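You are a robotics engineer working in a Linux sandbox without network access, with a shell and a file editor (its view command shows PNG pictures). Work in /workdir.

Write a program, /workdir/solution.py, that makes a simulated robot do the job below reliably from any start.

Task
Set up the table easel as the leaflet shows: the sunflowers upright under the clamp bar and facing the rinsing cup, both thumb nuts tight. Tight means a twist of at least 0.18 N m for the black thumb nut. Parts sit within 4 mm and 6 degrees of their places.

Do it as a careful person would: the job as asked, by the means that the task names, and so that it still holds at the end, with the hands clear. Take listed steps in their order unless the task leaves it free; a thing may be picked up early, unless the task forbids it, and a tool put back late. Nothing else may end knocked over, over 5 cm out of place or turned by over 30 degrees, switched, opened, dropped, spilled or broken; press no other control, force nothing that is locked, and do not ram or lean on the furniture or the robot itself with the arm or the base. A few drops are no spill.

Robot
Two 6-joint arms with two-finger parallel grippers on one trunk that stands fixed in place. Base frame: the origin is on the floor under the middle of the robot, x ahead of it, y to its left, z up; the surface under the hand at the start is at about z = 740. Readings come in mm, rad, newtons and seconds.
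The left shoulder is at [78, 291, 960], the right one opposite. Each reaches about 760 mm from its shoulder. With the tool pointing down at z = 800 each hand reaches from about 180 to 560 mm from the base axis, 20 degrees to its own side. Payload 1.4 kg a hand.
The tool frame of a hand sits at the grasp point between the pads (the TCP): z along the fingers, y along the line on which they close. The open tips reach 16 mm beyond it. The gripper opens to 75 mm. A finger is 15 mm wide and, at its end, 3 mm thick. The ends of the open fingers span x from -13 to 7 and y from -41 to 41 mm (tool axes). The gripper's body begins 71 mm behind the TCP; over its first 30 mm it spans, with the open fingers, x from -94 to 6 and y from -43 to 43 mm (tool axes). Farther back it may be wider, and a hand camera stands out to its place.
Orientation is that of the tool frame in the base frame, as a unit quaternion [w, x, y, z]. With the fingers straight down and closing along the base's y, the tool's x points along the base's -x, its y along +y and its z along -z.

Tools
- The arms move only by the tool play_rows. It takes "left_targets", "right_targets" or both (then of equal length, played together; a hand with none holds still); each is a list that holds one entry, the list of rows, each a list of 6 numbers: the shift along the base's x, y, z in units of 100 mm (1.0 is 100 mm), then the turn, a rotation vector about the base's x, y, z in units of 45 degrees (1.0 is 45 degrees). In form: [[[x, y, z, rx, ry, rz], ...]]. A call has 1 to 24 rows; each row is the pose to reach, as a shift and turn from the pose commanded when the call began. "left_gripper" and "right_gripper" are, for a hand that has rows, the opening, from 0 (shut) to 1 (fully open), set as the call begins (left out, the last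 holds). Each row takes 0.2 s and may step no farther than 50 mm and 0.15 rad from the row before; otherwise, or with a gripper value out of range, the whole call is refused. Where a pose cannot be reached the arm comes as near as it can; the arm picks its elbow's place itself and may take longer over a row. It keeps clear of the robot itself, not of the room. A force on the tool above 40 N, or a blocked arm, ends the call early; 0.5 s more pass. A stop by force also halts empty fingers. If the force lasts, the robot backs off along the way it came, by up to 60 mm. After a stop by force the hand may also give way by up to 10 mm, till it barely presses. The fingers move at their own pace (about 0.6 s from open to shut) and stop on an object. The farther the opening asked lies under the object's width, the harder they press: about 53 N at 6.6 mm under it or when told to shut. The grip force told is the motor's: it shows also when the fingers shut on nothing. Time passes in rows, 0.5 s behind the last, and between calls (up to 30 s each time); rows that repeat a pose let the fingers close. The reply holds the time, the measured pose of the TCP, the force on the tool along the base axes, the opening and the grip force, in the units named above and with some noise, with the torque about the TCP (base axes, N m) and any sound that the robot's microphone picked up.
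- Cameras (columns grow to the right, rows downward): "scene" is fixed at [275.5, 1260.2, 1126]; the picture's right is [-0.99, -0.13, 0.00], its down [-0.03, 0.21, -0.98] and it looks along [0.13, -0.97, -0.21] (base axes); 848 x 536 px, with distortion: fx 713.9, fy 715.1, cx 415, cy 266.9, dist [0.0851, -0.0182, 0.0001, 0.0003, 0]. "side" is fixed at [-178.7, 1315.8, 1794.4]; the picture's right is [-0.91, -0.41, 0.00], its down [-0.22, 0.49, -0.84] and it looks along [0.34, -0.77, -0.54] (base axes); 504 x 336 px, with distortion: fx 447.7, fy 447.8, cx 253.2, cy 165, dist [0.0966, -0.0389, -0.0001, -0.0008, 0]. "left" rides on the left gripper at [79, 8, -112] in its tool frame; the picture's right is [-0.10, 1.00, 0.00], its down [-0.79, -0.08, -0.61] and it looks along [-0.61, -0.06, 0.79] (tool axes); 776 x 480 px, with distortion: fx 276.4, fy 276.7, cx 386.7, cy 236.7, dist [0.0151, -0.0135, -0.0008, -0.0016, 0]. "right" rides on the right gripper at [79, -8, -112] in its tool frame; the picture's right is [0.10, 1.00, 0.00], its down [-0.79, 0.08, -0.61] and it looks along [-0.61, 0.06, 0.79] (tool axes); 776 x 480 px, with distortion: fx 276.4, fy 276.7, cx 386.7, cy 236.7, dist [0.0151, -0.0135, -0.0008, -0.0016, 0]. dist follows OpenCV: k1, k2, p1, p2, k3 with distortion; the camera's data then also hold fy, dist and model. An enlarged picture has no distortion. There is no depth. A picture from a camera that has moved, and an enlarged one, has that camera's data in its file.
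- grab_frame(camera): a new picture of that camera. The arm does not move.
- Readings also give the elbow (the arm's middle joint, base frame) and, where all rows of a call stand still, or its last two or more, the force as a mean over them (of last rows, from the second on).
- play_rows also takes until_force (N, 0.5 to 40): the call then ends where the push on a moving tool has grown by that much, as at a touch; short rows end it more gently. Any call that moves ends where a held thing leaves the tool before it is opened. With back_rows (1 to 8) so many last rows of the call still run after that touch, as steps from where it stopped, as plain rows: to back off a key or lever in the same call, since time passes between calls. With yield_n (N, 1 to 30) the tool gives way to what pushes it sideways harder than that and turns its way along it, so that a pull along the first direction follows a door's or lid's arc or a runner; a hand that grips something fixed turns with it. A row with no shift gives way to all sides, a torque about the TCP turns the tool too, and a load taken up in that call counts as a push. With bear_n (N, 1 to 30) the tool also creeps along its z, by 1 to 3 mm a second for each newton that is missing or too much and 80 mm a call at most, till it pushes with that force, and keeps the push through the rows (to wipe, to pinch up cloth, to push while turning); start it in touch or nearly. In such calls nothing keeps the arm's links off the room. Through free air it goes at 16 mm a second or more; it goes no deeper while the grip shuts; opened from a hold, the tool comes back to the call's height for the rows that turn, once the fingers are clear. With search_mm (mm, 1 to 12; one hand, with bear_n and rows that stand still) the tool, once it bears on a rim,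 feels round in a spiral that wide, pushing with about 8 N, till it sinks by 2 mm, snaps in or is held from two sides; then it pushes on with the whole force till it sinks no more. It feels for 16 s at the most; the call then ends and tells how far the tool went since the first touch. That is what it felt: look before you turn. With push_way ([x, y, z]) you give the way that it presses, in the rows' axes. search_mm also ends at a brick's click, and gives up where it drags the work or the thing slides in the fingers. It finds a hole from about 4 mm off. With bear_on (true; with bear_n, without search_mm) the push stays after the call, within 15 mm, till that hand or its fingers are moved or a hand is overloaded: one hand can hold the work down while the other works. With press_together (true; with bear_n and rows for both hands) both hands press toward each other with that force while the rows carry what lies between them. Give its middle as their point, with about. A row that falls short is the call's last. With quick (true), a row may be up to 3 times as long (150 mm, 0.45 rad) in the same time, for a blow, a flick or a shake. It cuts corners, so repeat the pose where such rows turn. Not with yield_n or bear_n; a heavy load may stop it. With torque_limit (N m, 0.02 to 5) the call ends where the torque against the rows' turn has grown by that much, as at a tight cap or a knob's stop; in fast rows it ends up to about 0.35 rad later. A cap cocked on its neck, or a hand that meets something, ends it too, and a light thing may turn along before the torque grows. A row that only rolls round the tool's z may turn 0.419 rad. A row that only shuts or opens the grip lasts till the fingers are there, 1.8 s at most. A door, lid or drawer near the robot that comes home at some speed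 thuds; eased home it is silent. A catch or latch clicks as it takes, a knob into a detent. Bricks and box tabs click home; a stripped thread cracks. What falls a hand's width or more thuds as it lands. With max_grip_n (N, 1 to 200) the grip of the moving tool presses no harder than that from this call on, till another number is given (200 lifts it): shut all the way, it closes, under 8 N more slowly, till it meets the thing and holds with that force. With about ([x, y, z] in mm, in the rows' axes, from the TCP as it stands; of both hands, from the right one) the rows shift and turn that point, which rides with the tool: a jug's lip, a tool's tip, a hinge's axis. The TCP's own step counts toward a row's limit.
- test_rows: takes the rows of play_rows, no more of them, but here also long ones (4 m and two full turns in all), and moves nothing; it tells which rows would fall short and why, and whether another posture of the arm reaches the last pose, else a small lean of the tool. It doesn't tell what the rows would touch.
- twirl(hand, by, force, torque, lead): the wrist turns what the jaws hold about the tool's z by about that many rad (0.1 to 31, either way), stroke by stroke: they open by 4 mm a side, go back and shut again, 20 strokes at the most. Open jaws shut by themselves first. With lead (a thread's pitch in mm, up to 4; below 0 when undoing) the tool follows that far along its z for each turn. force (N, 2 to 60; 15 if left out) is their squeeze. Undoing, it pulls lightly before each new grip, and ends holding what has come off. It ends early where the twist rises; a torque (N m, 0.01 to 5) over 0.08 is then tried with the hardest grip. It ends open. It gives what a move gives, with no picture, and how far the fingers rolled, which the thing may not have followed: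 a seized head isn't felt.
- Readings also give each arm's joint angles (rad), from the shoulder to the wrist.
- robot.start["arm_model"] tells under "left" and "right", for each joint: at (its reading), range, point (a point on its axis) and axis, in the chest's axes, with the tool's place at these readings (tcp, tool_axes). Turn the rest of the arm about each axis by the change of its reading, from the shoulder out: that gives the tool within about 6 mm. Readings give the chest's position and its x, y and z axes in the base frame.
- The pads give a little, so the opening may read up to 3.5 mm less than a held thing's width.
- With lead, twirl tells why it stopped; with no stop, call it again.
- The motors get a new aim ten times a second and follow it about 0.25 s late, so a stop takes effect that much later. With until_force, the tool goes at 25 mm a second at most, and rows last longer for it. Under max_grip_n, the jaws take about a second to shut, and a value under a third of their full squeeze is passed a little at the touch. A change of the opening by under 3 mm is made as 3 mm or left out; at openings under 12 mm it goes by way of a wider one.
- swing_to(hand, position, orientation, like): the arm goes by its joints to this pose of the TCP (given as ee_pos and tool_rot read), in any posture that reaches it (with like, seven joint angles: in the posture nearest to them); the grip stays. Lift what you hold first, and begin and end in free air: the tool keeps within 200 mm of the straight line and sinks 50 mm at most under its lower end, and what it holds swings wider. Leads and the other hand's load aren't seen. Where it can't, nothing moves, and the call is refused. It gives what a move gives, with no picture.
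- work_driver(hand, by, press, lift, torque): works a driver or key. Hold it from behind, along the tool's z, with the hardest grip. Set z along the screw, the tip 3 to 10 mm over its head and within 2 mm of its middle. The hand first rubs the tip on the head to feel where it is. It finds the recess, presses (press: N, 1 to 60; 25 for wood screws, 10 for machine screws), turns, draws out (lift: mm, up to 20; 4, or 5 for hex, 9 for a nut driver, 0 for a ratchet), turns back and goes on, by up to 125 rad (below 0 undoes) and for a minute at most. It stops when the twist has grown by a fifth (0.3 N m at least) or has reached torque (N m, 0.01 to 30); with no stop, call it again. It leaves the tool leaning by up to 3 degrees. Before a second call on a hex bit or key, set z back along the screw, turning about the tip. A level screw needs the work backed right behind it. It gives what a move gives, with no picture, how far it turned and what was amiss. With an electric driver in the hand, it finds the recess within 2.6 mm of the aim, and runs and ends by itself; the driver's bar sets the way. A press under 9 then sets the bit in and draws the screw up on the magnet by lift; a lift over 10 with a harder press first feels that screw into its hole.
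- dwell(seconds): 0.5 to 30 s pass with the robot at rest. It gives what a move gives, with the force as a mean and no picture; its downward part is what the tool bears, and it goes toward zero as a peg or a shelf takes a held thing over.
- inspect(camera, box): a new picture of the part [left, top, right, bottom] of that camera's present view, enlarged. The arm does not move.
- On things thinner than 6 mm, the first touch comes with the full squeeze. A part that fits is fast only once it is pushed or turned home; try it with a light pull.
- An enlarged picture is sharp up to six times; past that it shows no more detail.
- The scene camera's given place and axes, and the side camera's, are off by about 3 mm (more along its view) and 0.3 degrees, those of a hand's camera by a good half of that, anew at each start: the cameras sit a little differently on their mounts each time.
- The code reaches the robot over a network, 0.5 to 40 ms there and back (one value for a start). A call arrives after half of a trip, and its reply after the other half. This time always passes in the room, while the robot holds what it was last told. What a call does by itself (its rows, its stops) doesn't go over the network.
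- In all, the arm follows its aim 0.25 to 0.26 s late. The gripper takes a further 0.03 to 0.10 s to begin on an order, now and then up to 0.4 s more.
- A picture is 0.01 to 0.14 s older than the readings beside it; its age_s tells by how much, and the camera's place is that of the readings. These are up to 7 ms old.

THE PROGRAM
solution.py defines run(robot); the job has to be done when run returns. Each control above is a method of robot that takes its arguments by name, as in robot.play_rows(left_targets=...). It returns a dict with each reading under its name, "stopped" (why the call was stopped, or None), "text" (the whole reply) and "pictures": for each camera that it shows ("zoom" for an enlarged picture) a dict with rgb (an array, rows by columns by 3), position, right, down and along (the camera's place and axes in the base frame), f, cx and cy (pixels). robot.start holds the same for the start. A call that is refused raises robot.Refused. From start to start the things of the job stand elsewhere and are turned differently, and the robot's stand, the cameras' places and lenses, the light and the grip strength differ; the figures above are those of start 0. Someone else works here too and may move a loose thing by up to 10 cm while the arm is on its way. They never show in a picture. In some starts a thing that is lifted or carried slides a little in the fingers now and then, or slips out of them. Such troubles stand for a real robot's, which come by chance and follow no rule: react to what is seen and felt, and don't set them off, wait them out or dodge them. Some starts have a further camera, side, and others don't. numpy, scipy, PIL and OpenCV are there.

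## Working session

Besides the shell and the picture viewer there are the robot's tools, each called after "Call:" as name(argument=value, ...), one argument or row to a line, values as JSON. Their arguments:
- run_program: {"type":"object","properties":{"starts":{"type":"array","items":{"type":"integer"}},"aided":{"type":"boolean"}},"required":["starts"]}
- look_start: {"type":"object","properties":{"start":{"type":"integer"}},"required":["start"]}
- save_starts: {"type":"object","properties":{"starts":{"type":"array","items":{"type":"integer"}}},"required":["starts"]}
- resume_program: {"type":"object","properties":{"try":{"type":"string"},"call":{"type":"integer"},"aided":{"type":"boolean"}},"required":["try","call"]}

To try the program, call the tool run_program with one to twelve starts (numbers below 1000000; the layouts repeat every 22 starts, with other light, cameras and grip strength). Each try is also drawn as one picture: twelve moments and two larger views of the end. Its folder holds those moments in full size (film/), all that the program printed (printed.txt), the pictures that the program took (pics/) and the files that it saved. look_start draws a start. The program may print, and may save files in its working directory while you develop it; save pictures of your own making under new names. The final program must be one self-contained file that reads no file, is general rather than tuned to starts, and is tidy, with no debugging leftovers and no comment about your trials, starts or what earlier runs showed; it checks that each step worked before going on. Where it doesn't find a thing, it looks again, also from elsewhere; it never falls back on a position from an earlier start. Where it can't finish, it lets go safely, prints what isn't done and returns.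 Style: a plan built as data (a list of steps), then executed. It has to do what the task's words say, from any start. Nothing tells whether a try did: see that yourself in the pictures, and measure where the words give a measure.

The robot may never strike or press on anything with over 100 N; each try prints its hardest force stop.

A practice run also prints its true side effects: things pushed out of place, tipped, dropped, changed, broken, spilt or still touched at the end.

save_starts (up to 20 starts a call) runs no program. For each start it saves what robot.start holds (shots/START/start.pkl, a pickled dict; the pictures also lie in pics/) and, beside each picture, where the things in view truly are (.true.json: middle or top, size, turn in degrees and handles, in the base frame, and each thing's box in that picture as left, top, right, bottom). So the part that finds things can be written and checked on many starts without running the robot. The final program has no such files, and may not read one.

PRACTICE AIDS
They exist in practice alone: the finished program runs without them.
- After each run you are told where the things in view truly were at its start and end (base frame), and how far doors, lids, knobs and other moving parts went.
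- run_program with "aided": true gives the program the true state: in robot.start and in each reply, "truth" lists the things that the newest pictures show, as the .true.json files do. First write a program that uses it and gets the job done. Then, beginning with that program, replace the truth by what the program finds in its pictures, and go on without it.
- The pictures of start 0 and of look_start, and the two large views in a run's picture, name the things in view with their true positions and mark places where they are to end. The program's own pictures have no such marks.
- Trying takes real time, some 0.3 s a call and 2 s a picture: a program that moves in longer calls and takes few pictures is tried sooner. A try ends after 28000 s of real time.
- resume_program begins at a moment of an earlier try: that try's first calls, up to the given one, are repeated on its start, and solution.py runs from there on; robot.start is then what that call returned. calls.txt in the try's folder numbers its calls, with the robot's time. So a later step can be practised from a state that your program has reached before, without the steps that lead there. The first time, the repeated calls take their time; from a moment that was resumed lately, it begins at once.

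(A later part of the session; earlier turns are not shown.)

```bash
cd /workdir; cat src/b_shapes.py src/g_grasps.py
```

```text
# ---------------------------------------------------------------- shapes of the parts

OUTER, RIM = 0, 1
BEVEL = 0.15


class Solid:
    """A convex body, kept as its corners and its bounding planes."""

    def __init__(self, corners):
        self.corners = np.asarray(corners, float)
        planes = ConvexHull(self.corners).equations
        _, first = np.unique(np.round(planes, 4) + 0.0, axis=0, return_index=True)
        self.normals, self.offsets = planes[first, :3], planes[first, 3]
        self.middle = (self.corners.min(0) + self.corners.max(0)) / 2
        self.radius = np.linalg.norm(self.corners - self.middle, axis=1).max()

    def distance(self, P):
        return (P @ self.normals.T + self.offsets).max(-1)

    def skin(self, spacing):
        """Points spread over the surface, corners included."""
        points = [self.corners]
        for a, b, c in self.corners[ConvexHull(self.corners).simplices]:
            n = int(2 * max(np.linalg.norm(b - a), np.linalg.norm(c - a), np.linalg.norm(c - b)) / spacing) + 1
            u, v = np.divmod(np.arange((n + 1) ** 2), n + 1)
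            points.append((a + np.outer(u, b - a) / n + np.outer(v, c - a) / n)[u + v <= n])
        points = np.vstack(points)
        first = np.unique(np.round(points / spacing), axis=0, return_index=True)[1]
        return np.unique(np.vstack([self.corners, points[first]]), axis=0)

    def hides(self, eye, P, grow):
        """Which of the points P lie behind this body, grown by so much, as seen from eye."""
        start = self.normals @ eye + self.offsets - grow
        slope = (P - eye) @ self.normals.T
        slope[np.abs(slope) < 1e-9] = 1e-9
        t = -start / slope
        enter = np.where(slope < 0, t, 0.0).max(1)
        leave = np.where(slope > 0, t, 1.0).min(1)
        return np.maximum(enter, 0.0) < np.minimum(leave, 1.0)


def cuboid(lo, hi):
    return Solid([[x, y, z] for x in (lo[0], hi[0]) for y in (lo[1], hi[1]) for z in (lo[2], hi[2])])


def drum(radius, z0, z1, x=0.0, y=0.0):
    a = np.arange(12) * math.pi / 6
    return Solid([[x + radius * math.cos(t), y + radius * math.sin(t), z] for t in a for z in (z0, z1)])


class Shape:
    """A part as points along its edges (for pictures) and convex bodies (for hiding and clearance)."""

    def __init__(self, wood_below=-np.inf):
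        self.wood_below, self.solids, self.rounds, self.rows = wood_below, [], [], []

    def line(self, a, b, n1, n2, kind):
        inward = BEVEL * (n1 + n2) if kind == OUTER else 0.0
        a, b = np.array(a, float) - inward, np.array(b, float) - inward
        length = np.linalg.norm(b - a)
        count = int(np.clip(length / 2.0, 5, 40))
        for s in np.linspace(1.5 / length, 1 - 1.5 / length, count):
            self.rows.append(np.r_[a + s * (b - a), unit(b - a), n1, n2, kind, self.edge_count()])
        self.rows[-1][-1] += 0.5

    def edge_count(self):
        return math.ceil(self.rows[-1][-1]) if self.rows else 0

    def box(self, lo, hi, without=None):
        """A block; `without` = (axis, end) leaves out the edges of one face."""
        self.solids.append(cuboid(lo, hi))
        ends, axes = np.array([lo, hi], float), np.eye(3)
        for k in range(3):
            i, j = (k + 1) % 3, (k + 2) % 3
            for u in (0, 1):
                for v in (0, 1):
                    if without in ((i, u), (j, v)):
                        continue
                    a = ends[u, i] * axes[i] + ends[v, j] * axes[j]
                    self.line(a + lo[k] * axes[k], a + hi[k] * axes[k],
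                              (2 * u - 1) * axes[i], (2 * v - 1) * axes[j], OUTER)
        return self

    def slot(self, x, y, z, wide, deep, face=1):
        c = [np.array([x + i * wide / 2, y + j * deep / 2, z]) for i, j in ((-1, -1), (1, -1), (1, 1), (-1, 1))]
        for k, wall in enumerate((EY, -EX, -EY, EX)):
            self.line(c[k], c[(k + 1) % 4], face * EZ, wall, RIM)
        return self

    def ring(self, x, y, z, radius, face=1, kind=RIM):
        count = 4 * int(np.clip(radius, 4, 12))
        for k in range(count):
            a = 2 * math.pi * (k + 0.5) / count
            out = np.array([math.cos(a), math.sin(a), 0.0])
            self.rows.append(np.r_[np.array([x, y, z]) + radius * out, np.cross(EZ, out), face * EZ,
                                   out if kind == OUTER else -out, kind, self.edge_count()])
            if (k + 1) % (count // 4) == 0:
                self.rows[-1][-1] += 0.5
        return self

    def round(self, radius, z0, z1):
        self.solids.append(drum(radius, z0, z1))
        self.rounds.append((radius, z0, z1))
        return self

    def done(self):
        self.rows = np.array(self.rows)
        self.rows[:, -1] = np.floor(self.rows[:, -1])
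        corners = np.vstack([s.corners for s in self.solids])
        self.lo, self.hi = corners.min(0), corners.max(0)
        self.middle, self.radius = (self.lo + self.hi) / 2, np.linalg.norm(self.hi - self.lo) / 2
        self.corners = corners
        self.skin = np.vstack([s.skin(11.0) for s in self.solids])
        return self

    def edges(self, eye):
        """Rows (point, tangent, two face normals, kind, edge number) of the edges turned toward eye."""
        rows, number = [self.rows], self.rows[-1, -1]
        reach, toward = math.hypot(eye[0], eye[1]), math.atan2(eye[1], eye[0])
        for radius, z0, z1 in self.rounds:
            for sign in (-1, 1) if reach > 1.5 * radius else ():
                a = toward + sign * math.acos(radius / reach)
                out, number = np.array([math.cos(a), math.sin(a), 0.0]), number + 1
                front = np.array([math.cos(toward), math.sin(toward), 0.0])
                rows.append([np.r_[radius * out + z * EZ, EZ, front, unit(out - 0.3 * front), OUTER, number]
                             for z in np.linspace(z0 + 1, z1 - 1, int(np.clip((z1 - z0) / 1.5, 4, 16)))])
        rows = np.vstack(rows)
        sight = unit(eye - rows[:, :3])
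        f1, f2 = (sight * rows[:, 6:9]).sum(1), (sight * rows[:, 9:12]).sum(1)
        facing = np.where(rows[:, 12] == OUTER, np.maximum(f1, f2), f1)
        keep = facing > 0.08
        return rows[keep], f1[keep], f2[keep]


# The frames of the foot and the bars sit midway between the two posts, with the easel's front toward -y.
POST_X, BEAM_TOP, PLATE_TOP, RECESS_Y = 60.0, 40.0, 18.0, -75.0
SHOULDER, POST_TOP, STUD_TOP = 62.0, 236.0, 258.6
GROOVE_Y = -21.0
MORTISE, LEDGE_GROOVE, CLAMP_GROOVE, RECESS = 36.0, 14.8, 7.0, 12.0


def build_shapes():
    foot = Shape(np.inf).box((-110, -22, 0), (110, 22, BEAM_TOP)).ring(0, RECESS_Y, PLATE_TOP, 25.0)
    foot.box((-90, -110, 0), (90, -22, PLATE_TOP), (1, 1)).box((-90, 22, 0), (90, 60, PLATE_TOP), (1, 0))
    post = Shape(POST_TOP + 0.1).box((-13, -7, 0), (13, 7, SHOULDER), (2, 1))
    post.box((-9, -7, SHOULDER), (9, 7, POST_TOP), (2, 0))
    post.round(2.7, POST_TOP, STUD_TOP).ring(0, 0, STUD_TOP, 2.5, 1, OUTER)
    ledge = Shape(np.inf).box((-108, -36, 0), (108, 14, 26)).slot(0, GROOVE_Y, 26, 184.2, 16.6)
    clamp = Shape(np.inf).box((-82, -38, 0), (82, 14, 18))
    head = Shape(np.inf).box((-85, -12, 0), (85, 12, 14))
    for s in (-1, 1):
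        foot.slot(s * POST_X, 0, BEAM_TOP, 26.8, 14.6)
        ledge.slot(s * POST_X, 0, 26, 19.1, 14.8).slot(s * POST_X, 0, 0, 19.1, 14.8, -1)
        clamp.slot(s * POST_X, 0, 18, 19.1, 14.9).slot(s * POST_X, 0, 0, 19.1, 14.9, -1)
        head.ring(s * POST_X, 0, 14, 3.8).ring(s * POST_X, 0, 0, 3.8, -1)
        post.line((13 * s, -7, SHOULDER), (13 * s, 7, SHOULDER), EZ, s * EX, OUTER)
    cup = Shape().round(24, 0, 50).ring(0, 0, 50, 24, 1, OUTER).ring(0, 0, 0.3, 24, -1, OUTER).ring(0, 0, 50, 22.4)
    nut = Shape().round(13.8, 5, 13).ring(0, 0, 14, 13.2, 1, OUTER).ring(0, 0, 4.2, 13.2, -1, OUTER)
    nut.ring(0, 0, 14, 2.8).solids.append(drum(9, 0, 5))
    leaflet = Shape()
    leaflet.solids.append(Solid([[x, y, z] for x in (-210, 210) for y, z in ((0, 0), (152, 264), (192, 0))]))
    up, face = unit([0, 152, 262]), unit([0, -262, 152])
    for s in (-1, 1):
        leaflet.line((210 * s, 0, 2), (210 * s, 152, 264), face, s * EX, OUTER)
    leaflet.line((-210, 0, 2), (210, 0, 2), face, -up, OUTER)
    leaflet.line((-210, 152, 264), (210, 152, 264), face, up, OUTER)
    shapes = dict(foot=foot, post=post, ledge=ledge, clamp=clamp, head=head, cup=cup, nut=nut, leaflet=leaflet,
                  canvas=Shape().box((-90, -7.5, 0), (90, 7.5, 130)),
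                  block=Shape(np.inf).box((-105, -30, 0), (105, 30, 18)))
    return {kind: shape.done() for kind, shape in shapes.items()}


SHAPES = build_shapes()

# ---------------------------------------------------------------- the robot's own shape

FINGER = [(-9, 0, 16), (7, 0, 16), (-9, 3.5, 16), (7, 3.5, 16), (7, 11, -25), (7, 25, -58), (7, 25, -71),
          (7, 0, -71), (-94, 0, -71), (-94, 12, -71), (-94, 0, -63), (-94, 12, -63)]
FINGERS = {s: Solid(np.array(FINGER) * (1, s, 1)) for s in (-1, 1)}
FINGER_SKIN = FINGERS[1].skin(9.0)
PALM = [cuboid((-94, -46, -101), (6, 46, -71)), drum(33, -225, -101, x=-44), cuboid((-20, -12, -130), (80, 12, -114)),
        cuboid((72, -20, -140), (104, 20, -108))]
PALM_SKIN = np.vstack([s.skin(18.0) for s in PALM])
PALM_BALLS = np.array([(-20, 0, -85, 55), (-68, 0, -85, 55), (-44, 0, -135, 38), (-44, 0, -195, 40), (30, 0, -122, 22),
                       (60, 0, -122, 20), (88, 0, -124, 24), (-35, 0, -50, 48), (-5, 0, -10, 32)], float)
BALL = Solid(unit([(i, j, k) for i in (-1, 0, 1) for j in (-1, 0, 1) for k in (-1, 0, 1) if i or j or k]))
CHEST = cuboid((-90, -440, 780), (168, 440, 862))
TRUNK = [CHEST, drum(55, 860, 1800), drum(50, 860, 970, 60, 300), drum(50, 860, 970, 60, -300)]
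# The arms stay out of the room to either side of the table.
SURROUNDINGS = [cuboid((150, 690, 700), (1200, 1200, 1020)), cuboid((150, -1300, 700), (1200, -800, 1100))]


def hand_skin(opening):
    side = FINGER_SKIN + (0, opening / 2, 0)
    return np.vstack([side, side * (1, -1, 1), PALM_SKIN])


def arm_balls(points, axes):
    """Centres and radii of balls that cover the links from the shoulder to the wrist."""
    p2, p3, p4, p5 = (points[..., k, :] for k in (1, 2, 3, 4))
    fore = unit(p4 - p3)
    lift = np.cross(fore, axes[..., 1, :])
    centres = [p2 + s * (p3 - p2) for s in (0.0, 0.2, 0.4, 0.6, 0.8, 1.0)]
    centres += [p3 + s * (p4 - p3) + 55 * (1 - s) * lift for s in (0.15, 0.32, 0.49, 0.66, 0.83, 1.0)]
    centres += [p5, p5 + 62 * axes[..., 4, :]]
    return np.stack(centres, -2), np.array([46.0] * 6 + [40.0] * 6 + [38.0, 46.0])
# ---------------------------------------------------------------- grasps and seats

PAD = np.array([-1.0, 0.0, 8.0])
Grasps = namedtuple("Grasps", "poses widths worth")
Seat = namedtuple("Seat", "pose mouths bases")


def turns_of(count):
    return np.array([pose(R=rot(EZ * 2 * math.pi * k / count)) for k in range(count)])


SYMMETRY = {kind: turns_of(dict(post=2, head=2, cup=24, nut=24).get(kind, 1)) for kind in SHAPES}
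# The turns in which each kind rests on the table: as it is laid out, and then after a fall.
UPRIGHT, BACKWARD, FORWARD = 0 * EX, -math.pi / 2 * EX, math.pi / 2 * EX
EDGEWAYS = (math.pi / 2 + math.atan(4 / (POST_TOP - SHOULDER))) * EY
RESTS = dict(foot=[UPRIGHT], post=[BACKWARD, EDGEWAYS], ledge=[UPRIGHT, BACKWARD, FORWARD],
             clamp=[UPRIGHT, BACKWARD, FORWARD], head=[UPRIGHT, BACKWARD], nut=[UPRIGHT], cup=[UPRIGHT, BACKWARD],
             block=[UPRIGHT], canvas=[UPRIGHT])
# How the flat wooden parts are taken across their length: the middle and width of the grip, the height of the
# fingertips, the places along the length, and the distance from the middle that costs one point of worth.
CROSSWISE = dict(foot=(0, 44, 21, (0, 30, 60, 95), 90), ledge=(-11, 50, 4, (0, 30, 86, 96), 250),
                 clamp=(-12, 52, 3, (0, 25, 50, 70), 200), head=(0, 24, 2.5, (0, 30, 72), 200))


def levelled(part, T):
    """A part's pose, tipped about its middle into the nearest way in which it rests on the table."""
    ups = np.vstack([SYMMETRY[part.kind][:, :3, :3] @ rot(turn)[2] for turn in RESTS[part.kind]]) @ T[:3, :3].T
    up = ups[ups[:, 2].argmax()]
    T = turned(T, np.cross(up, EZ) / np.sinc(math.acos(min(up[2], 1.0)) / math.pi), apply(T, part.shape.middle))
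    return shifted(T, (TABLE - apply(T, part.shape.corners)[:, 2].min()) * EZ)


def surface(part, T, point):
    """The point on a part's top that lies straight over a point within it."""
    column = point + np.outer(np.arange(40.0, 0.0, -0.25), EZ)
    inside = np.any([solid.distance(apply(inv(T), column)) < 0.1 for solid in part.shape.solids], axis=0)
    return column[inside.argmax()]


def grasp_pose(point, closing, down, lean):
    along = rot(closing * lean) @ down
    return pose(point, np.column_stack([np.cross(closing, along), closing, along])) @ pose(-PAD)


def build_grasps(kind):
    """Tool poses in a part's frame, as an array [grasp, symmetry], with their widths and how good they are."""
    found = []

    def add(point, closing, down, leans, width, worth, lift=True, sides=(1, -1)):
        for lean in np.array(leans) * DEG:
            rise = -down * 8.0 * (abs(math.cos(lean)) + abs(math.sin(lean))) * lift
            for side in sides:
                tool = grasp_pose(point + rise, side * closing, down, side * lean)
                found.append((tool, width, worth - 0.3 * lean ** 2))

    leans = (-52, -46, -38, -28, -15, 0, 15, 28, 38, 46, 52)
    if kind == "post":
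        for z in (45, 80, 105, 135, 170, 205):
            width = 26 if z < SHOULDER else 18
            add(np.array([0, 4.5, z]), EX, EY, (-30, -20, -10, 0, 10, 20, 35, 48), width, -abs(z - 90) / 200)
        for z in (80, 105, 135, 170):
            add(np.array([5.5, 0, z]), -EY, EX, (-30, -15, 0, 15, 30, 45), 14, -1.0 - abs(z - 90) / 200)
    elif kind == "nut":
        add(3.0 * EZ, EY, -EZ, leans, 28, 0.0, sides=(1,))
    elif kind == "cup":
        add(24.0 * EZ, EY, -EZ, leans, 48, 0.0, sides=(1,))
        add(32.0 * EZ, EY, -EZ, (-61, -58, -55, 46, 52, 58, 64), 48, -0.2, sides=(1,))
        add(25.0 * EZ, EY, -EZ, (-130, -110, -90, -72, 76, 90, 110, 130), 48, 0.0, lift=False, sides=(1,))
    elif kind == "canvas":
        leans = (-52, -46, -38, -28, -20, -10, 0, 10, 20, 28, 38, 46, 52)
        for x in (-30, -15, 0, 15, 30):
            add(np.array([x, 0, 118.0]), EY, -EZ, leans, 15, -abs(x) / 200, lift=False)
        for x, z, some in ((83, 118, (15, 28, 40, 52, 62, 72, 82, 92)), (83, 85, (62, 72, 82, 92))):
            for s in (1, -1):
                add(np.array([s * x, 0.0, z]), EY, -EZ, s * np.array(some), 15, -0.2, lift=False)
    else:
        middle, width, floor, spots, arm = CROSSWISE[kind]
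        height, sides = SHAPES[kind].hi[2], (1,) if kind == "head" else (1, -1)
        for x in sorted({sign * spot for spot in spots for sign in (1, -1)}):
            add(np.array([x, middle, floor]), EY, -EZ, leans, width, -abs(x) / arm, sides=sides)
        for x in (-30, 0, 30) if kind != "foot" else ():
            for s in sides:
                point = np.array([x, middle - s * (width / 2 - 19), height / 2])
                add(point, EZ, s * EY, (-35, 0, 35), height, -1.0 - abs(x) / arm)
    poses, widths, worth = (np.array(column) for column in zip(*found))
    return Grasps(SYMMETRY[kind] @ poses[:, None], widths, worth)


GRASPS = {kind: build_grasps(kind) for kind in ("foot", "post", "ledge", "canvas", "clamp", "head", "nut", "cup")}


def build_seats():
    """Where each part belongs in the foot's frame, what it rests on, and the openings on its way down.

    An opening is given by the part's height above its place as it gets there, and by the play (mm) that it has.
    """
    base, posts = BEAM_TOP - MORTISE, ("post1", "post2")
    canvas, top, tip = base + SHOULDER + 26 - LEDGE_GROOVE, base + POST_TOP, base + STUD_TOP
    rows = dict(post1=((-POST_X, 0, base), [(BEAM_TOP, 0.5)], ("foot",)),
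                post2=((POST_X, 0, base), [(BEAM_TOP, 0.5)], ("foot",)),
                ledge=((0, 0, base + SHOULDER), [(tip, 2.5), (top, 0.5)], posts),
                canvas=((0, GROOVE_Y, canvas), [(canvas + LEDGE_GROOVE, 0.7)], ("ledge",)),
                clamp=((0, 0, canvas + 130 - CLAMP_GROOVE), [(tip, 2.5), (top, 0.5), (canvas + 130, None)], posts),
                head=((0, 0, top), [(tip, 0.6)], posts),
                nut1=((-POST_X, 0, top + 14), [(tip, 0.5)], posts[:1]),
                nut2=((POST_X, 0, top + 14), [(tip, 0.5)], posts[1:]),
                cup=((0, RECESS_Y, PLATE_TOP - RECESS), [(PLATE_TOP, 0.7)], ("foot",)))
    return {name: Seat(pose(place), [(z - place[2], play) for z, play in mouths], bases)
            for name, (place, mouths, bases) in rows.items()}


SEATS = build_seats()
```

```bash
cd /workdir; cat src/h_plan.py
```

```text
# ---------------------------------------------------------------- choosing grasps and places

Hold = namedtuple("Hold", "hand index tool width tilt score")
Carry = namedtuple("Carry", "part hold spot score")
Haul = namedtuple("Haul", "part hand tools end score")
LIFT, HOVER = 40.0, 14.0                           # mm over the table, and over the opening that a part goes into
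GAPE, SNUG = 20.0, 14.0                            # mm wider than a part that the fingers open, and so at the easel
NOTCH, FIRST_STROKE, GOOD_STROKE = 15 * DEG, 4, 7  # strokes on a nut are counted in notches
NONE, HAUL_COST, TILT_COST = -np.inf, 4.0, 6.4     # scores are 0 at best, and NONE where there is no way
UPRIGHT_BONUS = 2.0
FINGERTIPS = np.array([(x, y, 16.0) for x in (-9, 7) for y in (-3.5, 3.5)])


def relay_cost(part):
    """How bad it is to put a part down on its way; the canvas would have to stand on its narrow edge."""
    return 9.0 if part.kind == "canvas" else 2.2


def best_of(*moves):
    return max(filter(None, moves), key=lambda move: move.score, default=None)


def only(part, hold):
    return (np.arange(len(GRASPS[part.kind].worth)) == hold.index)[:, None]


def rests(part, T):
    """How a part that lies as T may be put down: the same way, or upright if it has fallen over."""
    return [T] + [flat_pose(0, 0, 0)] * int(part.kind != "post" and T[2, 2] < 0.7)


def tilts(part):
    return np.array((0, 7, -7, 13, -13, 19, -19, 25, -25) if part.kind == "canvas" else (0,)) * DEG


def headroom(tilt):
    """How much higher a tipped canvas has to be lifted, since its block tips up with it."""
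    return 65.0 * abs(tilt)


def backoff(T, distance):
    """Tool poses drawn back from a grasp, along the fingers and upward."""
    B, closing = T.copy(), T[..., :3, 1]
    B[..., :3, 3] += distance * unit(0.6 * (EZ - closing * closing[..., 2:]) - T[..., :3, 2])
    return B


def ease(room):
    """A score for a posture's distance from the arm's limits."""
    return np.where(room > 0.025, np.log(np.clip(room / 0.3, 0.02, 1.0)), NONE)


def roominess(gaps):
    return np.where(gaps > 1.5, 0.6 * np.log(np.clip(gaps / 5.5, 0.02, 1.0)), NONE)


def over_stroke(scores, notches):
    """For each turn of a round grasp: the worst score on a clockwise stroke of so many notches from there."""
    return np.min([np.roll(scores, k, axis=-1) for k in range(notches + 1)], axis=0)


def rocked(T, tools, tilt):
    """Grasps that meet a standing part at a slant, and the same once the part has been tipped to suit them."""
    pads, R = apply(tools.reshape(-1, 4, 4), PAD[None])[:, 0], rot(T[:3, 0] * tilt)
    first = pose(R=R) @ tools.reshape(-1, 4, 4)
    first[:, :3, 3] += pads - pads @ R.T
    return first.reshape(tools.shape), turned(np.eye(4), T[:3, 0] * tilt, T[:3, 3]) @ tools


def dragged(T, tip, pivot, step, count):
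    """The poses of a part that is dragged by one point, step by step, while it swings about another."""
    poses, pivot = [T], apply(inv(T), pivot)
    for k in range(count):
        before, after = (apply(poses[-1], pivot) - tip - j * step for j in (k, k + 1))
        swing = np.cross(unit(before), unit(after))[2] * EZ
        poses.append(turned(shifted(poses[-1], step), swing, tip + (k + 1) * step))
    return np.array(poses)


def varied(poses, scores, count):
    """Up to so many poses on the table, the best first, leaving out those much like an earlier one."""
    scores = scores.copy()
    for _ in range(count):
        if scores.max(initial=NONE) == NONE:
            return
        T = poses[scores.argmax()]
        yield T
        near = np.abs(poses[:, :2, 3] - T[:2, 3]).max(1) < 35
        scores[near & ((poses[:, :3, :3] * T[:3, :3]).sum((1, 2)) > 2.85)] = NONE


class FloorPlan:
    """The table from above: for each point, how far it is from the nearest thing and from the known rim."""

    CELL, CORNER, SIZE = 4.0, np.array([100.0, -800.0]), (400, 230)

    def __init__(self, scene, rim):
        free, table = np.ones(self.SIZE, np.uint8), np.zeros(self.SIZE, np.uint8)
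        for part, T in scene.items():
            for solid in part.shape.solids:
                cv2.fillConvexPoly(free, cv2.convexHull(self.cells(apply(T, solid.corners))), 0)
        cv2.fillConvexPoly(table, cv2.convexHull(self.cells(rim)), 1)
        self.free = cv2.distanceTransform(free, cv2.DIST_L2, 5) * self.CELL
        self.outside = cv2.distanceTransform(1 - table, cv2.DIST_L2, 5) * self.CELL

    def cells(self, P):
        cells = np.rint((P[..., :2] - self.CORNER) / self.CELL)
        return np.clip(cells, 0, np.array(self.SIZE[::-1]) - 1).astype(np.int32)

    def room(self, shape, poses, overhang=0.0):
        """The gap around a part for an array of poses; negative where it may not be on the table."""
        i, j = np.moveaxis(self.cells(apply(poses, shape.skin[::1 + len(shape.skin) // 400])), -1, 0)
        return np.where(self.outside[j, i].max(1) > overhang, -1.0, self.free[j, i].min(1))


class Planner:
    """Chooses grasps and moves; `whim` varies the choice after failed tries."""

    def __init__(self, world):
        self.world, self.rim, self.whim = world, None, 0.0
        self.fits = {name: self.fitting_grasps(name) for name in SEATS}

    def scene(self, *without):
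        """The poses of all that stands on the table, but for these parts and what sits on them."""
        world = self.world
        return {part: world.place(part) for part in world.present()
                if not world.carrier(part) and part not in without and part.parent not in without}

    def assembled(self, site, name):
        """The easel at a site, as it stands before the named part goes on."""
        parts, names = self.world.parts, list(SEATS)
        return {parts["foot"]: site, **{parts[n]: site @ SEATS[n].pose for n in names[:names.index(name)]}}

    def fitting_grasps(self, name):
        """Which grasps leave the hand clear of the easel as the part goes on."""
        part, seat, site = self.world.parts[name], SEATS[name], flat_pose(0, 0, 0)
        grasps, scene = GRASPS[part.kind], self.assembled(site, name)
        gaps = np.zeros(grasps.poses.shape[:2])
        for width in np.unique(grasps.widths):
            tools = (site @ seat.pose @ grasps.poses[grasps.widths == width]).reshape(-1, 4, 4)
            space = Space(self.world, "left", width + GAPE / 2, scene=scene, alone=True, trunk=False)
            gaps[grasps.widths == width] = space.hand_clearance(tools).reshape(-1, gaps.shape[1])
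        return gaps > 1.5

    def holds(self, hand, part, T, scene, rise=LIFT, among=True, tilt=0.0, gape=GAPE):
        """Scores [grasp, symmetry] for taking hold of a part at T and raising it, or for the reverse.

        Less room will do once the part is in hand, or after failed tries.
        """
        grasps, daring = GRASPS[part.kind], float(bool(self.whim or self.world.carrier(part)))
        (tools, gripped), rise = rocked(T, T @ grasps.poses, tilt), rise + headroom(tilt)
        stages = [tools, backoff(tools, 25.0), backoff(tools, 55.0),
                  shifted(gripped, rise / 2 * EZ), shifted(gripped, rise * EZ)]
        q = self.world.joints(hand, np.array(stages))
        scores = np.where(among, ease(slack(q).min(0) + 0.02 * daring), NONE)
        for width in np.unique(grasps.widths):
            gaps = np.full(scores.shape, 40.0)
            around = Space(self.world, hand, min(width + gape, 75.0), scene={**scene, part: T}, alone=True)
            lifting = Space(self.world, hand, width, scene=scene, alone=True)
            for postures, space in zip(q, [around] * 3 + [lifting] * 2):
                left = (scores > NONE) & (gaps > 1.5) & (grasps.widths == width)[:, None]
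                if left.any():
                    gaps[left] = np.minimum(gaps[left], space.clearance(postures[left]) + daring)
            scores = scores + roominess(gaps)
        return scores - DICE.uniform(0.0, self.whim, (len(scores), 1))

    def seat_scores(self, hand, part, site, scene, among):
        """Scores [grasp, symmetry] for putting the part in its place."""
        seat, scene = SEATS[part.name], {**scene, **self.assembled(site, part.name)}
        rise, among = seat.mouths[0][0] + HOVER, self.fits[part.name] & among
        scores = self.holds(hand, part, site @ seat.pose, scene, rise, among, gape=SNUG)
        return (over_stroke(scores, FIRST_STROKE) if part.kind == "nut" else scores) + GRASPS[part.kind].worth[:, None]

    def uses(self, part, site, scene):
        """For each hand: what each grasp that the part offers on the table is good for at its place."""
        offered = np.any([self.lying(part, rest) == 0 for rest in rests(part, self.world.place(part))], axis=0)[:, None]
        return {hand: self.seat_scores(hand, part, site, scene, offered).max(1) for hand in SIDE}

    def picks(self, hand, part, T, scene):
        """For each grasp, the best score for picking a part up by it."""
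        return np.max([self.holds(hand, part, T, scene, tilt=tilt).max(1) - TILT_COST * abs(tilt)
                       for tilt in tilts(part)], axis=0)

    def best_hold(self, part, T, scene, uses):
        """The best way to pick a part up, given for each hand what each grasp is good for."""
        grasps, best = GRASPS[part.kind], None
        for tilt in tilts(part):
            for hand, use in uses.items():
                use = use - TILT_COST * abs(tilt)
                if use.max() > (best.score if best else NONE):
                    scores = self.holds(hand, part, T, scene, among=(use > NONE)[:, None], tilt=tilt) + use[:, None]
                    g, k = np.unravel_index(scores.argmax(), scores.shape)
                    if scores[g, k] > (best.score if best else NONE):
                        best = Hold(hand, g, grasps.poses[g, k], grasps.widths[g], tilt, scores[g, k])
        return best

    def transfer(self, part, site, scene):
        """The first move in getting a part to its place, if any; it scores less where the place is barely in reach."""
        T, uses = self.world.place(part), self.uses(part, site, scene)
        access = max(use.max() for use in uses.values())
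        if access == NONE:
            return None
        move = (self.carry(part, T, scene, uses)
                or best_of(self.clearing(part, T, scene, uses), self.haul(part, T, scene, uses)))
        return move and move._replace(score=move.score + 2.5 * min(access + 1.5, 0.0))

    def carry(self, part, T, scene, uses):
        """How to pick a part up, and where on the table to put it first (None: it goes straight to its place)."""
        hold = self.best_hold(part, T, scene, uses)
        straight = hold and Carry(part, hold, None, hold.score)
        if hold and hold.score > max(use.max() for use in uses.values()) - relay_cost(part):
            return straight
        return best_of(straight, next(self.relays(part, T, scene, uses), None))

    def clearing(self, part, T, scene, uses):
        """A Carry that takes one of the later parts out of this one's way."""
        names, parts = list(SEATS), self.world.parts
        for other in sorted((parts[name] for name in names[names.index(part.name) + 1:]), key=relay_cost):
            rest = {p: place for p, place in scene.items() if p is not other}
            near = other.sure and other in scene and np.linalg.norm((scene[other] - T)[:3, 3]) < 400
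            if near and self.carry(part, T, rest, uses):
                anyhow = dict.fromkeys(SIDE, GRASPS[other.kind].worth)
                for move in self.relays(other, scene[other], {**rest, part: T}, anyhow):
                    onward = self.carry(part, T, {**rest, other: move.spot}, uses)
                    if onward:
                        return move._replace(score=move.score + onward.score)
        return None

    def regrip(self, part, seat, scene):
        """A hold on a part that is on its way down to its seat, by which to take it there."""
        grasps, T = GRASPS[part.kind], self.world.place(part)
        scores = np.array([sum(self.holds(hand, part, place, scene, 10.0, gape=SNUG) for place in (T, seat))
                           for hand in SIDE]) + grasps.worth[:, None]
        if scores.max() == NONE:
            return None
        h, g, k = np.unravel_index(scores.argmax(), scores.shape)
        return Hold(list(SIDE)[h], g, grasps.poses[g, k], grasps.widths[g], 0.0, scores.max())

    def stroke(self, part, height):
        """The hold from which a nut is turned best, and how far (rad) it can be turned clockwise from there."""
        grasps, lengths, site = GRASPS["nut"], range(2, 14), self.world.place(self.world.parts["foot"])
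        seat = site @ shifted(SEATS[part.name].pose, height * EZ)
        scene = {**self.scene(part), **self.assembled(site, part.name)}
        scores = np.array([self.holds(hand, part, seat, scene, 1.0, gape=SNUG) for hand in SIDE])
        runs = np.array([over_stroke(scores, n) + 2.0 * math.log(n) for n in lengths]) + grasps.worth[:, None]
        if runs.max() == NONE:
            raise Setback("neither hand can turn the nut")
        n, h, g, k = np.unravel_index(runs.argmax(), runs.shape)
        return Hold(list(SIDE)[h], g, grasps.poses[g, k], grasps.widths[g], 0.0, runs.max()), lengths[n] * NOTCH

    def aside(self, hold, part):
        """A free spot on the table where a held part can be put down as it lay."""
        scene, grasps = self.scene(), GRASPS[part.kind]
        spots, room = self.spots(part, part.rest, scene)
        room = room + ease(slack(self.world.joints(hold.hand, spots[:, None] @ grasps.poses[hold.index]))).max(1)
        tried = [part.rest] if part.kind == "canvas" else [*spots[np.argsort(-room)[:20]], part.rest]
        for spot in tried:
            if self.holds(hold.hand, part, spot, scene, among=only(part, hold)).max() > NONE:
                return spot
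        return part.rest

    def spots(self, part, rest, *scenes):
        """Free poses on the table for a part that lies as in `rest`, and a score for the room around each."""
        rest = levelled(part, rest)
        turns = (0,) if part.kind in ("nut", "cup") and rest[2, 2] > 0.7 else range(0, 360, 20)
        poses = np.array([flat_pose(x, y, a * DEG)
                          for x in range(300, 600, 30) for y in range(-420, 421, 30) for a in turns])
        poses = poses @ shifted(rest, -np.r_[apply(rest, part.shape.middle)[:2], TABLE])
        room = np.min([FloorPlan(scene, self.rim).room(part.shape, poses, overhang=12.0) for scene in scenes], axis=0)
        return poses[room > 18], np.log(np.minimum(room[room > 18] / 70, 1.0))

    def reach(self, part, poses, scores):
        """For an array of a part's poses: the best that the joints make of the grasps, given each hand's scores."""
        grasps, legs = GRASPS[part.kind], [np.full(len(poses), NONE)]
        for hand, score in scores.items():
            for g in np.argsort(-score)[:min(16, (score > NONE).sum())]:
                legs.append(ease(slack(self.world.joints(hand, poses[:, None] @ grasps.poses[g]))).max(1) + score[g])
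        return np.max(legs, axis=0)

    def lying(self, part, T):
        """For each grasp: 0 if the hand stays clear of the table in it, else NONE."""
        space, tools = Space(self.world, "left", 50.0, scene={}, alone=True, trunk=False), T @ GRASPS[part.kind].poses
        return np.where(space.hand_clearance(tools.reshape(-1, 4, 4)).reshape(len(tools), -1).max(1) > 1.5, 0.0, NONE)

    def relays(self, part, T, scene, uses, later=None):
        """Carries, the likeliest first, to spots from which the part can go to its place, now or in a later scene."""
        worth, options = GRASPS[part.kind].worth, []
        picks = {hand: self.picks(hand, part, T, scene) + worth for hand in SIDE}
        for rest in rests(part, T):
            (spots, guess), lying = self.spots(part, rest, scene, *[later] if later else []), self.lying(part, rest)
            for scores in (picks, uses):
                guess += self.reach(part, spots, {hand: score + lying for hand, score in scores.items()})
            options.append((spots, guess + UPRIGHT_BONUS * (rest is not T)))
        for spot in varied(*map(np.concatenate, zip(*options)), 25):
            onward = self.best_hold(part, spot, later or scene, uses)
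            first = onward and self.best_hold(part, T, scene, {
                hand: self.holds(hand, part, spot, scene, among=(picks[hand] > NONE)[:, None]).max(1) + worth
                for hand in SIDE})
            if first:
                yield Carry(part, first, spot, min(first.score, onward.score) - relay_cost(part))

    def haul(self, part, T, scene, uses):
        """How a fingertip can press on one end of a long part and drag it to where it can be picked up."""
        if part.kind in ("canvas", "nut", "cup"):
            return None
        shape, plan, options = part.shape, FloorPlan(scene, self.rim), []
        sizes, middle, flat = shape.hi - shape.lo, apply(T, shape.middle), levelled(part, T)
        along, close = T[:3, sizes.argmax()] * sizes.max(), min(plan.room(shape, T[None], 99.0)[0], 8.0)
        for end in (along, -along):
            tip = surface(part, T, middle + 0.35 * end)
            for step in turns_of(18)[:, :3, 0] * 10.0:
                way = dragged(flat, tip, middle - 0.25 * end, step, 15)
                free = np.cumprod(plan.room(shape, way, overhang=15.0) >= close).sum() * (unit(end) @ unit(step) > -0.4)
                options += [(tip + np.outer(range(n), step), way[n - 1]) for n in (5, 8, 12, 16) if n <= free]
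        if not options:
            return None
        ends, tools = np.array([end for _, end in options]), GRASPS[part.kind].poses[self.lying(part, flat) == 0]
        lengths = np.array([len(tips) for tips, _ in options])
        guess = np.log(np.clip(plan.room(shape, ends, 15.0) / 50, 0.05, 1.0)) - lengths / 20
        guess += np.max([ease(slack(self.world.joints(hand, ends[:, None] @ tools[:, k]))).max(1)
                         for hand in SIDE for k in range(tools.shape[1])], axis=0)
        for k in np.argsort(-guess)[:min(40, (guess > NONE).sum())]:
            hand, tools = self.stroking(options[k][0], {**scene, part: T})
            onward = hand and self.carry(part, ends[k], scene, uses)
            if onward:
                return Haul(part, hand, tools, ends[k], onward.score - HAUL_COST)
        return None

    def stroking(self, tips, scene):
        """The hand, and its poses, in which the shut fingers' lowest corner best goes through these points."""
        best = NONE, None, None
        for hand in SIDE:
            out, space = tips[0] - arm_base(hand), Space(self.world, hand, 0.0, scene=scene, alone=True)
            bearing = math.atan2(out[1], out[0])
            turns = np.array([pose(R=tool_axes(bearing + heading * DEG, lean * DEG) @ rot(EZ * roll * DEG))
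                              for heading in range(-60, 61, 20) for lean in (10, 20, 30, 39, 47)
                              for roll in (0, -45, 45, -90, 90)])
            corners = apply(turns, FINGERTIPS)
            turns[:, :3, 3] = -corners[np.arange(len(turns)), corners[..., 2].argmin(1)]
            tools = np.array([shifted(turns, tip) for tip in tips])
            checked = np.concatenate([shifted(tools[::3], 5 * EZ), shifted(tools[[0, -1]], LIFT * EZ)])
            q = self.world.joints(hand, checked)
            scores = ease(slack(q).min(0)) - turns[:, 2, 2] - 0.2 * np.abs(q[0, :, 5])
            for postures in q:
                left = scores > best[0]
                if left.any():
                    scores[left] += roominess(space.clearance(postures[left]) - 2.5)
            if scores.max() > best[0]:
                best = scores.max(), hand, tools[:, scores.argmax()]
        return best[1:]
```

```bash
cd /workdir; sed -n 500,730p runs/030_start111/log.txt | cut -c1-220 | head -120
```

```text
     bear 2 4N h 1.7 d [-0.86  0.88] r [0.16 0.1  0.02] F [1.  1.7 9. ] M [-0.03  0.01  0.05]
[418 531s 848r] release right foot
     bear 1 -0N h 0.7 d [-0.18 -0.09] r [-0.03 -0.02 -0.  ] F [0.8 1.  3.9] M [-0.07 -0.01  0.  ]
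     grip 29 -> 28.6 0.0N t 533.5
     see 422 scene foot:0.94 post1:0.88 ledge:0.96 block:0.41 clamp:0.78 canvas:0.94
     see 423 left foot:0.97 post1:0.69 ledge:0.86 block:0.07 clamp:0.98 canvas:0.99
     see 424 right foot:0.91 post1:1.00 post2:0.94 ledge:0.83 canvas:1.00
   SEATED canvas [0.28 0.25] [  0.35 -21.7   76.72] rot [ 1.56 -0.21  0.03] sd [0.33 0.62 0.41] [0.2  0.19 0.12]
## saved step07 at call 424
===== [424 535s 853r] slide the clamp bar onto the canvas
[424 535s 854r] grasp clamp <right pad [  0. -12.  14.] z [-0.6  0.  -0.8] tilt 0 s -0.6>
     see 427 right foot:0.97 block:0.50 clamp:0.95 head:0.41 leaflet:0.14 cup:0.88 nut2:0.53
     see 428 scene foot:0.91 post1:0.92 ledge:0.97 block:0.43 clamp:0.16 canvas:0.94
     see 428 right foot:0.97 block:0.50 clamp:0.95 head:0.47 leaflet:0.61 cup:0.94 nut2:0.67
     see 428 scene foot:0.91 post1:0.92 ledge:0.97 block:0.43 clamp:0.17 canvas:0.94
     see 428 scene foot:0.91 post1:0.92 ledge:0.97 block:0.43 clamp:0.59 canvas:0.94
     see 428 right foot:0.97 block:0.51 clamp:0.95 head:0.47 leaflet:0.62 cup:0.94 nut2:0.71
     DOUBT 428 clamp 0.95/88 -> 0.95/94 True moved 1.0
     see 430 right foot:1.00 block:0.46 clamp:0.16 leaflet:0.33 cup:1.00 nut2:0.59
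     see 430 right foot:1.00 block:0.46 clamp:0.32 leaflet:0.33 cup:1.00 nut2:0.59
     see 430 right foot:1.00 block:0.46 clamp:0.32 leaflet:0.33 cup:1.00 nut2:0.59
     see 430 right foot:1.00 block:0.46 clamp:0.27 leaflet:0.33 cup:1.00 nut2:0.59
     see 430 right foot:1.00 block:0.46 clamp:0.27 leaflet:0.33 cup:1.00 nut2:0.59
     DOUBT 430 clamp 0.16/13 -> 0.32/25 False moved 0.0
[430 542s 861r] lose clamp
slide the clamp bar onto the canvas: the clamp is not where it was expected
[430 542s 861r] recover 0
     see 434 left foot:0.97 post1:0.90 ledge:0.80 block:0.09 leaflet:0.78 canvas:0.92
     see 434 right foot:0.97 block:0.65 leaflet:0.73 cup:0.96 nut2:0.89
     see 434 scene foot:0.69 post1:0.84 ledge:0.63 block:0.45 head:0.97 leaflet:0.93 canvas:0.93 cup:0.68 nut1:0.88 nut2:0.68
     see 434 side foot:0.46 post1:0.59 post2:0.49 ledge:0.69 block:0.24 head:0.59 leaflet:0.99 canvas:0.88 cup:0.46 nut1:0.72 nut2:0.65
   scanned: foot[349,-98,760]-90 leaflet[816,-26,872]-91 canvas[351,-98,882]-90 block[541,-332,749]-93 ledge[363,-98,819]-90 post1[373,-37,873]-90 post2[373,-158,873]-91 clamp:? head[528,377,747]120 cup[601,198,765]-1 nu
     see 442 left foot:0.97 post1:0.92 ledge:0.79 block:0.09 leaflet:0.93 canvas:0.97
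     see 442 right foot:0.86 block:0.45 head:0.47 leaflet:0.95 cup:0.76 nut1:0.94 nut2:0.84
     see 442 scene foot:0.71 post1:0.75 post2:0.71 ledge:0.65 block:0.47 head:0.97 leaflet:0.92 canvas:0.93 cup:0.70 nut1:0.85 nut2:0.72
     see 442 side foot:0.45 post1:0.62 post2:0.47 ledge:0.68 block:0.25 head:0.60 leaflet:0.99 canvas:0.91 cup:0.46 nut1:0.72 nut2:0.65
     see 443 left 
     see 443 right clamp:0.50
     see 443 scene clamp:0.37
     see 443 side clamp:0.42
   scanned: foot[349,-98,760]-90 leaflet[816,-26,872]-91 canvas[351,-98,882]-90 block[541,-332,749]-93 ledge[363,-98,819]-90 post1[373,-37,873]-90 post2[373,-158,873]-91 clamp[532,-353,749]89 head[528,377,747]120 cup[601
[443 545s 875r] haul <right from [ 549. -296.  763.] to [ 569. -261.  763.] z [ 0.3  0.  -0.9] end ([ 532. -316.  740.] 80)>
     see 445 right block:0.44 clamp:0.50
     see 446 scene foot:0.85 post1:0.95 ledge:0.98 block:0.37 clamp:0.45 canvas:0.94
     see 446 right block:0.44 clamp:0.50
     see 446 scene foot:0.85 post1:0.95 ledge:0.98 block:0.37 clamp:0.42 canvas:0.94
     see 446 scene foot:0.85 post1:0.95 ledge:0.98 block:0.37 clamp:0.42 canvas:0.94
     see 446 right block:0.43 clamp:0.49
     see 446 right block:0.44 clamp:0.50
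     see 446 scene foot:0.85 post1:0.95 ledge:0.98 block:0.37 clamp:0.41 canvas:0.94
     see 446 scene foot:0.85 post1:0.95 ledge:0.98 block:0.37 clamp:0.41 canvas:0.94
     see 446 right block:0.43 clamp:0.50
     DOUBT 446 clamp 0.50/80 -> 0.50/80 False moved 0.0
[446 552s 879r] lose clamp
slide the clamp bar onto the canvas: the clamp is not where it was expected
[446 552s 879r] recover 1
     see 450 left foot:0.96 post1:0.89 ledge:0.80 block:0.00 leaflet:0.89 canvas:0.98
     see 450 right block:0.44 leaflet:1.00 nut2:0.78
     see 450 scene foot:0.72 post1:0.65 ledge:0.63 block:0.48 head:1.00 leaflet:0.93 canvas:0.93 cup:0.68 nut1:0.85 nut2:0.65
     see 450 side foot:0.54 post1:0.56 post2:0.48 ledge:0.64 block:0.13 head:0.59 leaflet:0.99 canvas:0.88 cup:0.44 nut1:0.71 nut2:0.65
     see 451 left 
     see 451 right clamp:0.52
     see 451 scene clamp:0.56
     see 451 side clamp:0.39
   scanned: foot[349,-98,760]-90 leaflet[816,-26,872]-91 canvas[351,-97,882]-90 block[541,-332,749]-93 ledge[363,-98,819]-90 post1[373,-37,873]-90 post2[373,-158,873]-91 clamp[533,-308,749]89 head[528,377,747]120 cup[602
[451 552s 886r] haul <right from [ 549. -249.  763.] to [ 589. -249.  763.] z [ 0.3  0.  -0.9] end ([ 540. -299.  740.] 67)>
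     see 453 right block:0.50 clamp:0.52
     see 454 scene foot:0.88 post1:0.96 ledge:0.95 block:0.43 clamp:0.53 canvas:0.94
     see 454 right block:0.50 clamp:0.51
     see 454 scene foot:0.88 post1:0.96 ledge:0.95 block:0.43 clamp:0.53 canvas:0.94
     see 454 scene foot:0.88 post1:0.96 ledge:0.95 block:0.43 clamp:0.53 canvas:0.94
     see 454 right block:0.50 clamp:0.51
     see 454 right block:0.50 clamp:0.51
     see 454 scene foot:0.88 post1:0.96 ledge:0.95 block:0.43 clamp:0.53 canvas:0.94
     see 454 scene foot:0.88 post1:0.96 ledge:0.95 block:0.43 clamp:0.53 canvas:0.94
     see 454 right block:0.50 clamp:0.51
     DOUBT 454 clamp 0.53/104 -> 0.53/104 False moved 0.0
[454 556s 889r] lose clamp
slide the clamp bar onto the canvas: the clamp is not where it was expected
[454 556s 889r] recover 2
     see 458 left foot:0.97 post1:0.85 ledge:0.78 block:0.00 leaflet:0.89 canvas:0.98
     see 458 right block:0.49 leaflet:1.00 cup:1.00 nut2:0.80
     see 458 scene foot:0.74 post1:0.57 post2:0.31 ledge:0.66 block:0.49 head:1.00 leaflet:0.93 canvas:1.00 cup:0.65 nut1:0.85 nut2:0.65
     see 458 side foot:0.54 post1:0.56 post2:0.48 ledge:0.69 block:0.19 head:0.59 leaflet:0.99 canvas:0.89 cup:0.51 nut1:0.71 nut2:0.65
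   scanned: foot[349,-98,760]-90 leaflet[816,-26,872]-91 canvas[351,-97,882]-90 block[541,-332,749]-93 ledge[363,-98,819]-90 post1[373,-37,873]-90 post2[373,-158,873]-91 clamp:? head[528,377,747]120 cup[601,198,765]-8 nu
     see 465 left foot:0.96 post1:0.89 ledge:0.78 block:0.00 leaflet:0.89 canvas:0.98
     see 465 right block:0.50 leaflet:0.00 cup:1.00 nut2:0.80
     see 465 scene foot:0.72 post1:0.84 post2:0.31 ledge:0.64 block:0.48 head:0.97 leaflet:0.93 canvas:1.00 cup:0.68 nut1:0.85 nut2:0.68
     see 465 side foot:0.53 post1:0.60 post2:0.52 ledge:0.67 block:0.19 head:0.59 leaflet:0.99 canvas:0.89 cup:0.54 nut1:0.71 nut2:0.65
   scanned: foot[349,-98,760]-90 leaflet[816,-26,872]-91 canvas[350,-98,882]-90 block[541,-332,749]-93 ledge[363,-98,819]-90 post1[373,-37,873]-90 post2[373,-158,873]-91 clamp:? head[528,377,747]120 cup[601,198,765]-11 n
     see 474 left foot:0.91 post1:0.78 post2:0.83 ledge:0.84 block:0.42 head:0.99 leaflet:1.00 canvas:0.97 cup:0.77 nut2:0.64
     see 474 right foot:0.79 post1:0.73 post2:0.88 ledge:0.80 block:0.40 head:0.76 leaflet:0.71 canvas:0.99 cup:0.78 nut2:0.58
     see 474 scene foot:0.72 post1:0.71 post2:0.56 ledge:0.73 block:0.54 head:1.00 leaflet:0.92 canvas:0.90 cup:0.68 nut1:0.85 nut2:0.68
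     see 474 side foot:0.47 post1:0.60 post2:0.50 ledge:0.70 block:0.25 head:0.59 leaflet:0.99 canvas:0.94 cup:0.46 nut1:0.71 nut2:0.65
     see 475 left clamp:0.54
     see 475 right clamp:0.59
     see 475 scene clamp:0.46
     see 475 side clamp:0.44
   scanned: foot[349,-98,760]-90 leaflet[816,-25,872]-91 canvas[351,-97,882]-90 block[541,-332,749]-93 ledge[363,-98,819]-90 post1[373,-37,873]-90 post2[373,-158,873]-91 clamp[532,-308,749]89 head[528,377,747]120 cup[602
[475 565s 910r] haul <right from [ 548. -249.  763.] to [ 588. -249.  763.] z [ 0.3  0.  -0.9] end ([ 539. -299.  740.] 67)>
     see 477 right block:0.52 clamp:0.54
     see 478 scene foot:0.87 post1:0.91 ledge:0.90 block:0.40 clamp:0.50 canvas:0.93
     see 478 right block:0.52 clamp:0.51
     see 478 scene foot:0.87 post1:0.91 ledge:0.90 block:0.40 clamp:0.50 canvas:0.93
     see 478 scene foot:0.87 post1:0.91 ledge:0.90 block:0.40 clamp:0.50 canvas:0.93
     see 478 right block:0.53 clamp:0.51
     see 478 right block:0.52 clamp:0.51
     see 478 scene foot:0.87 post1:0.91 ledge:0.90 block:0.40 clamp:0.50 canvas:0.93
     see 478 scene foot:0.87 post1:0.91 ledge:0.90 block:0.40 clamp:0.50 canvas:0.93
     see 478 right block:0.53 clamp:0.51
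     DOUBT 478 clamp 0.54/105 -> 0.54/105 False moved 0.0
[478 570s 913r] lose clamp
slide the clamp bar onto the canvas: the clamp is not where it was expected
[478 570s 913r] recover 3
     see 482 left foot:0.93 post1:0.74 post2:0.78 ledge:0.87 block:0.42 head:0.99 leaflet:1.00 canvas:0.96 cup:0.85 nut2:0.59
     see 482 right block:0.47 leaflet:1.00 cup:0.92 nut2:0.81
     see 482 scene foot:0.74 post1:0.70 post2:0.55 ledge:0.72 block:0.56 head:0.97 leaflet:0.90 canvas:0.87 cup:0.74 nut1:0.88 nut2:0.68
     see 482 side foot:0.50 post1:0.50 post2:0.49 ledge:0.70 block:0.24 head:0.59 leaflet:0.99 canvas:0.94 cup:0.54 nut1:0.71 nut2:0.65
     see 483 left clamp:0.54
     see 483 right clamp:0.51
```

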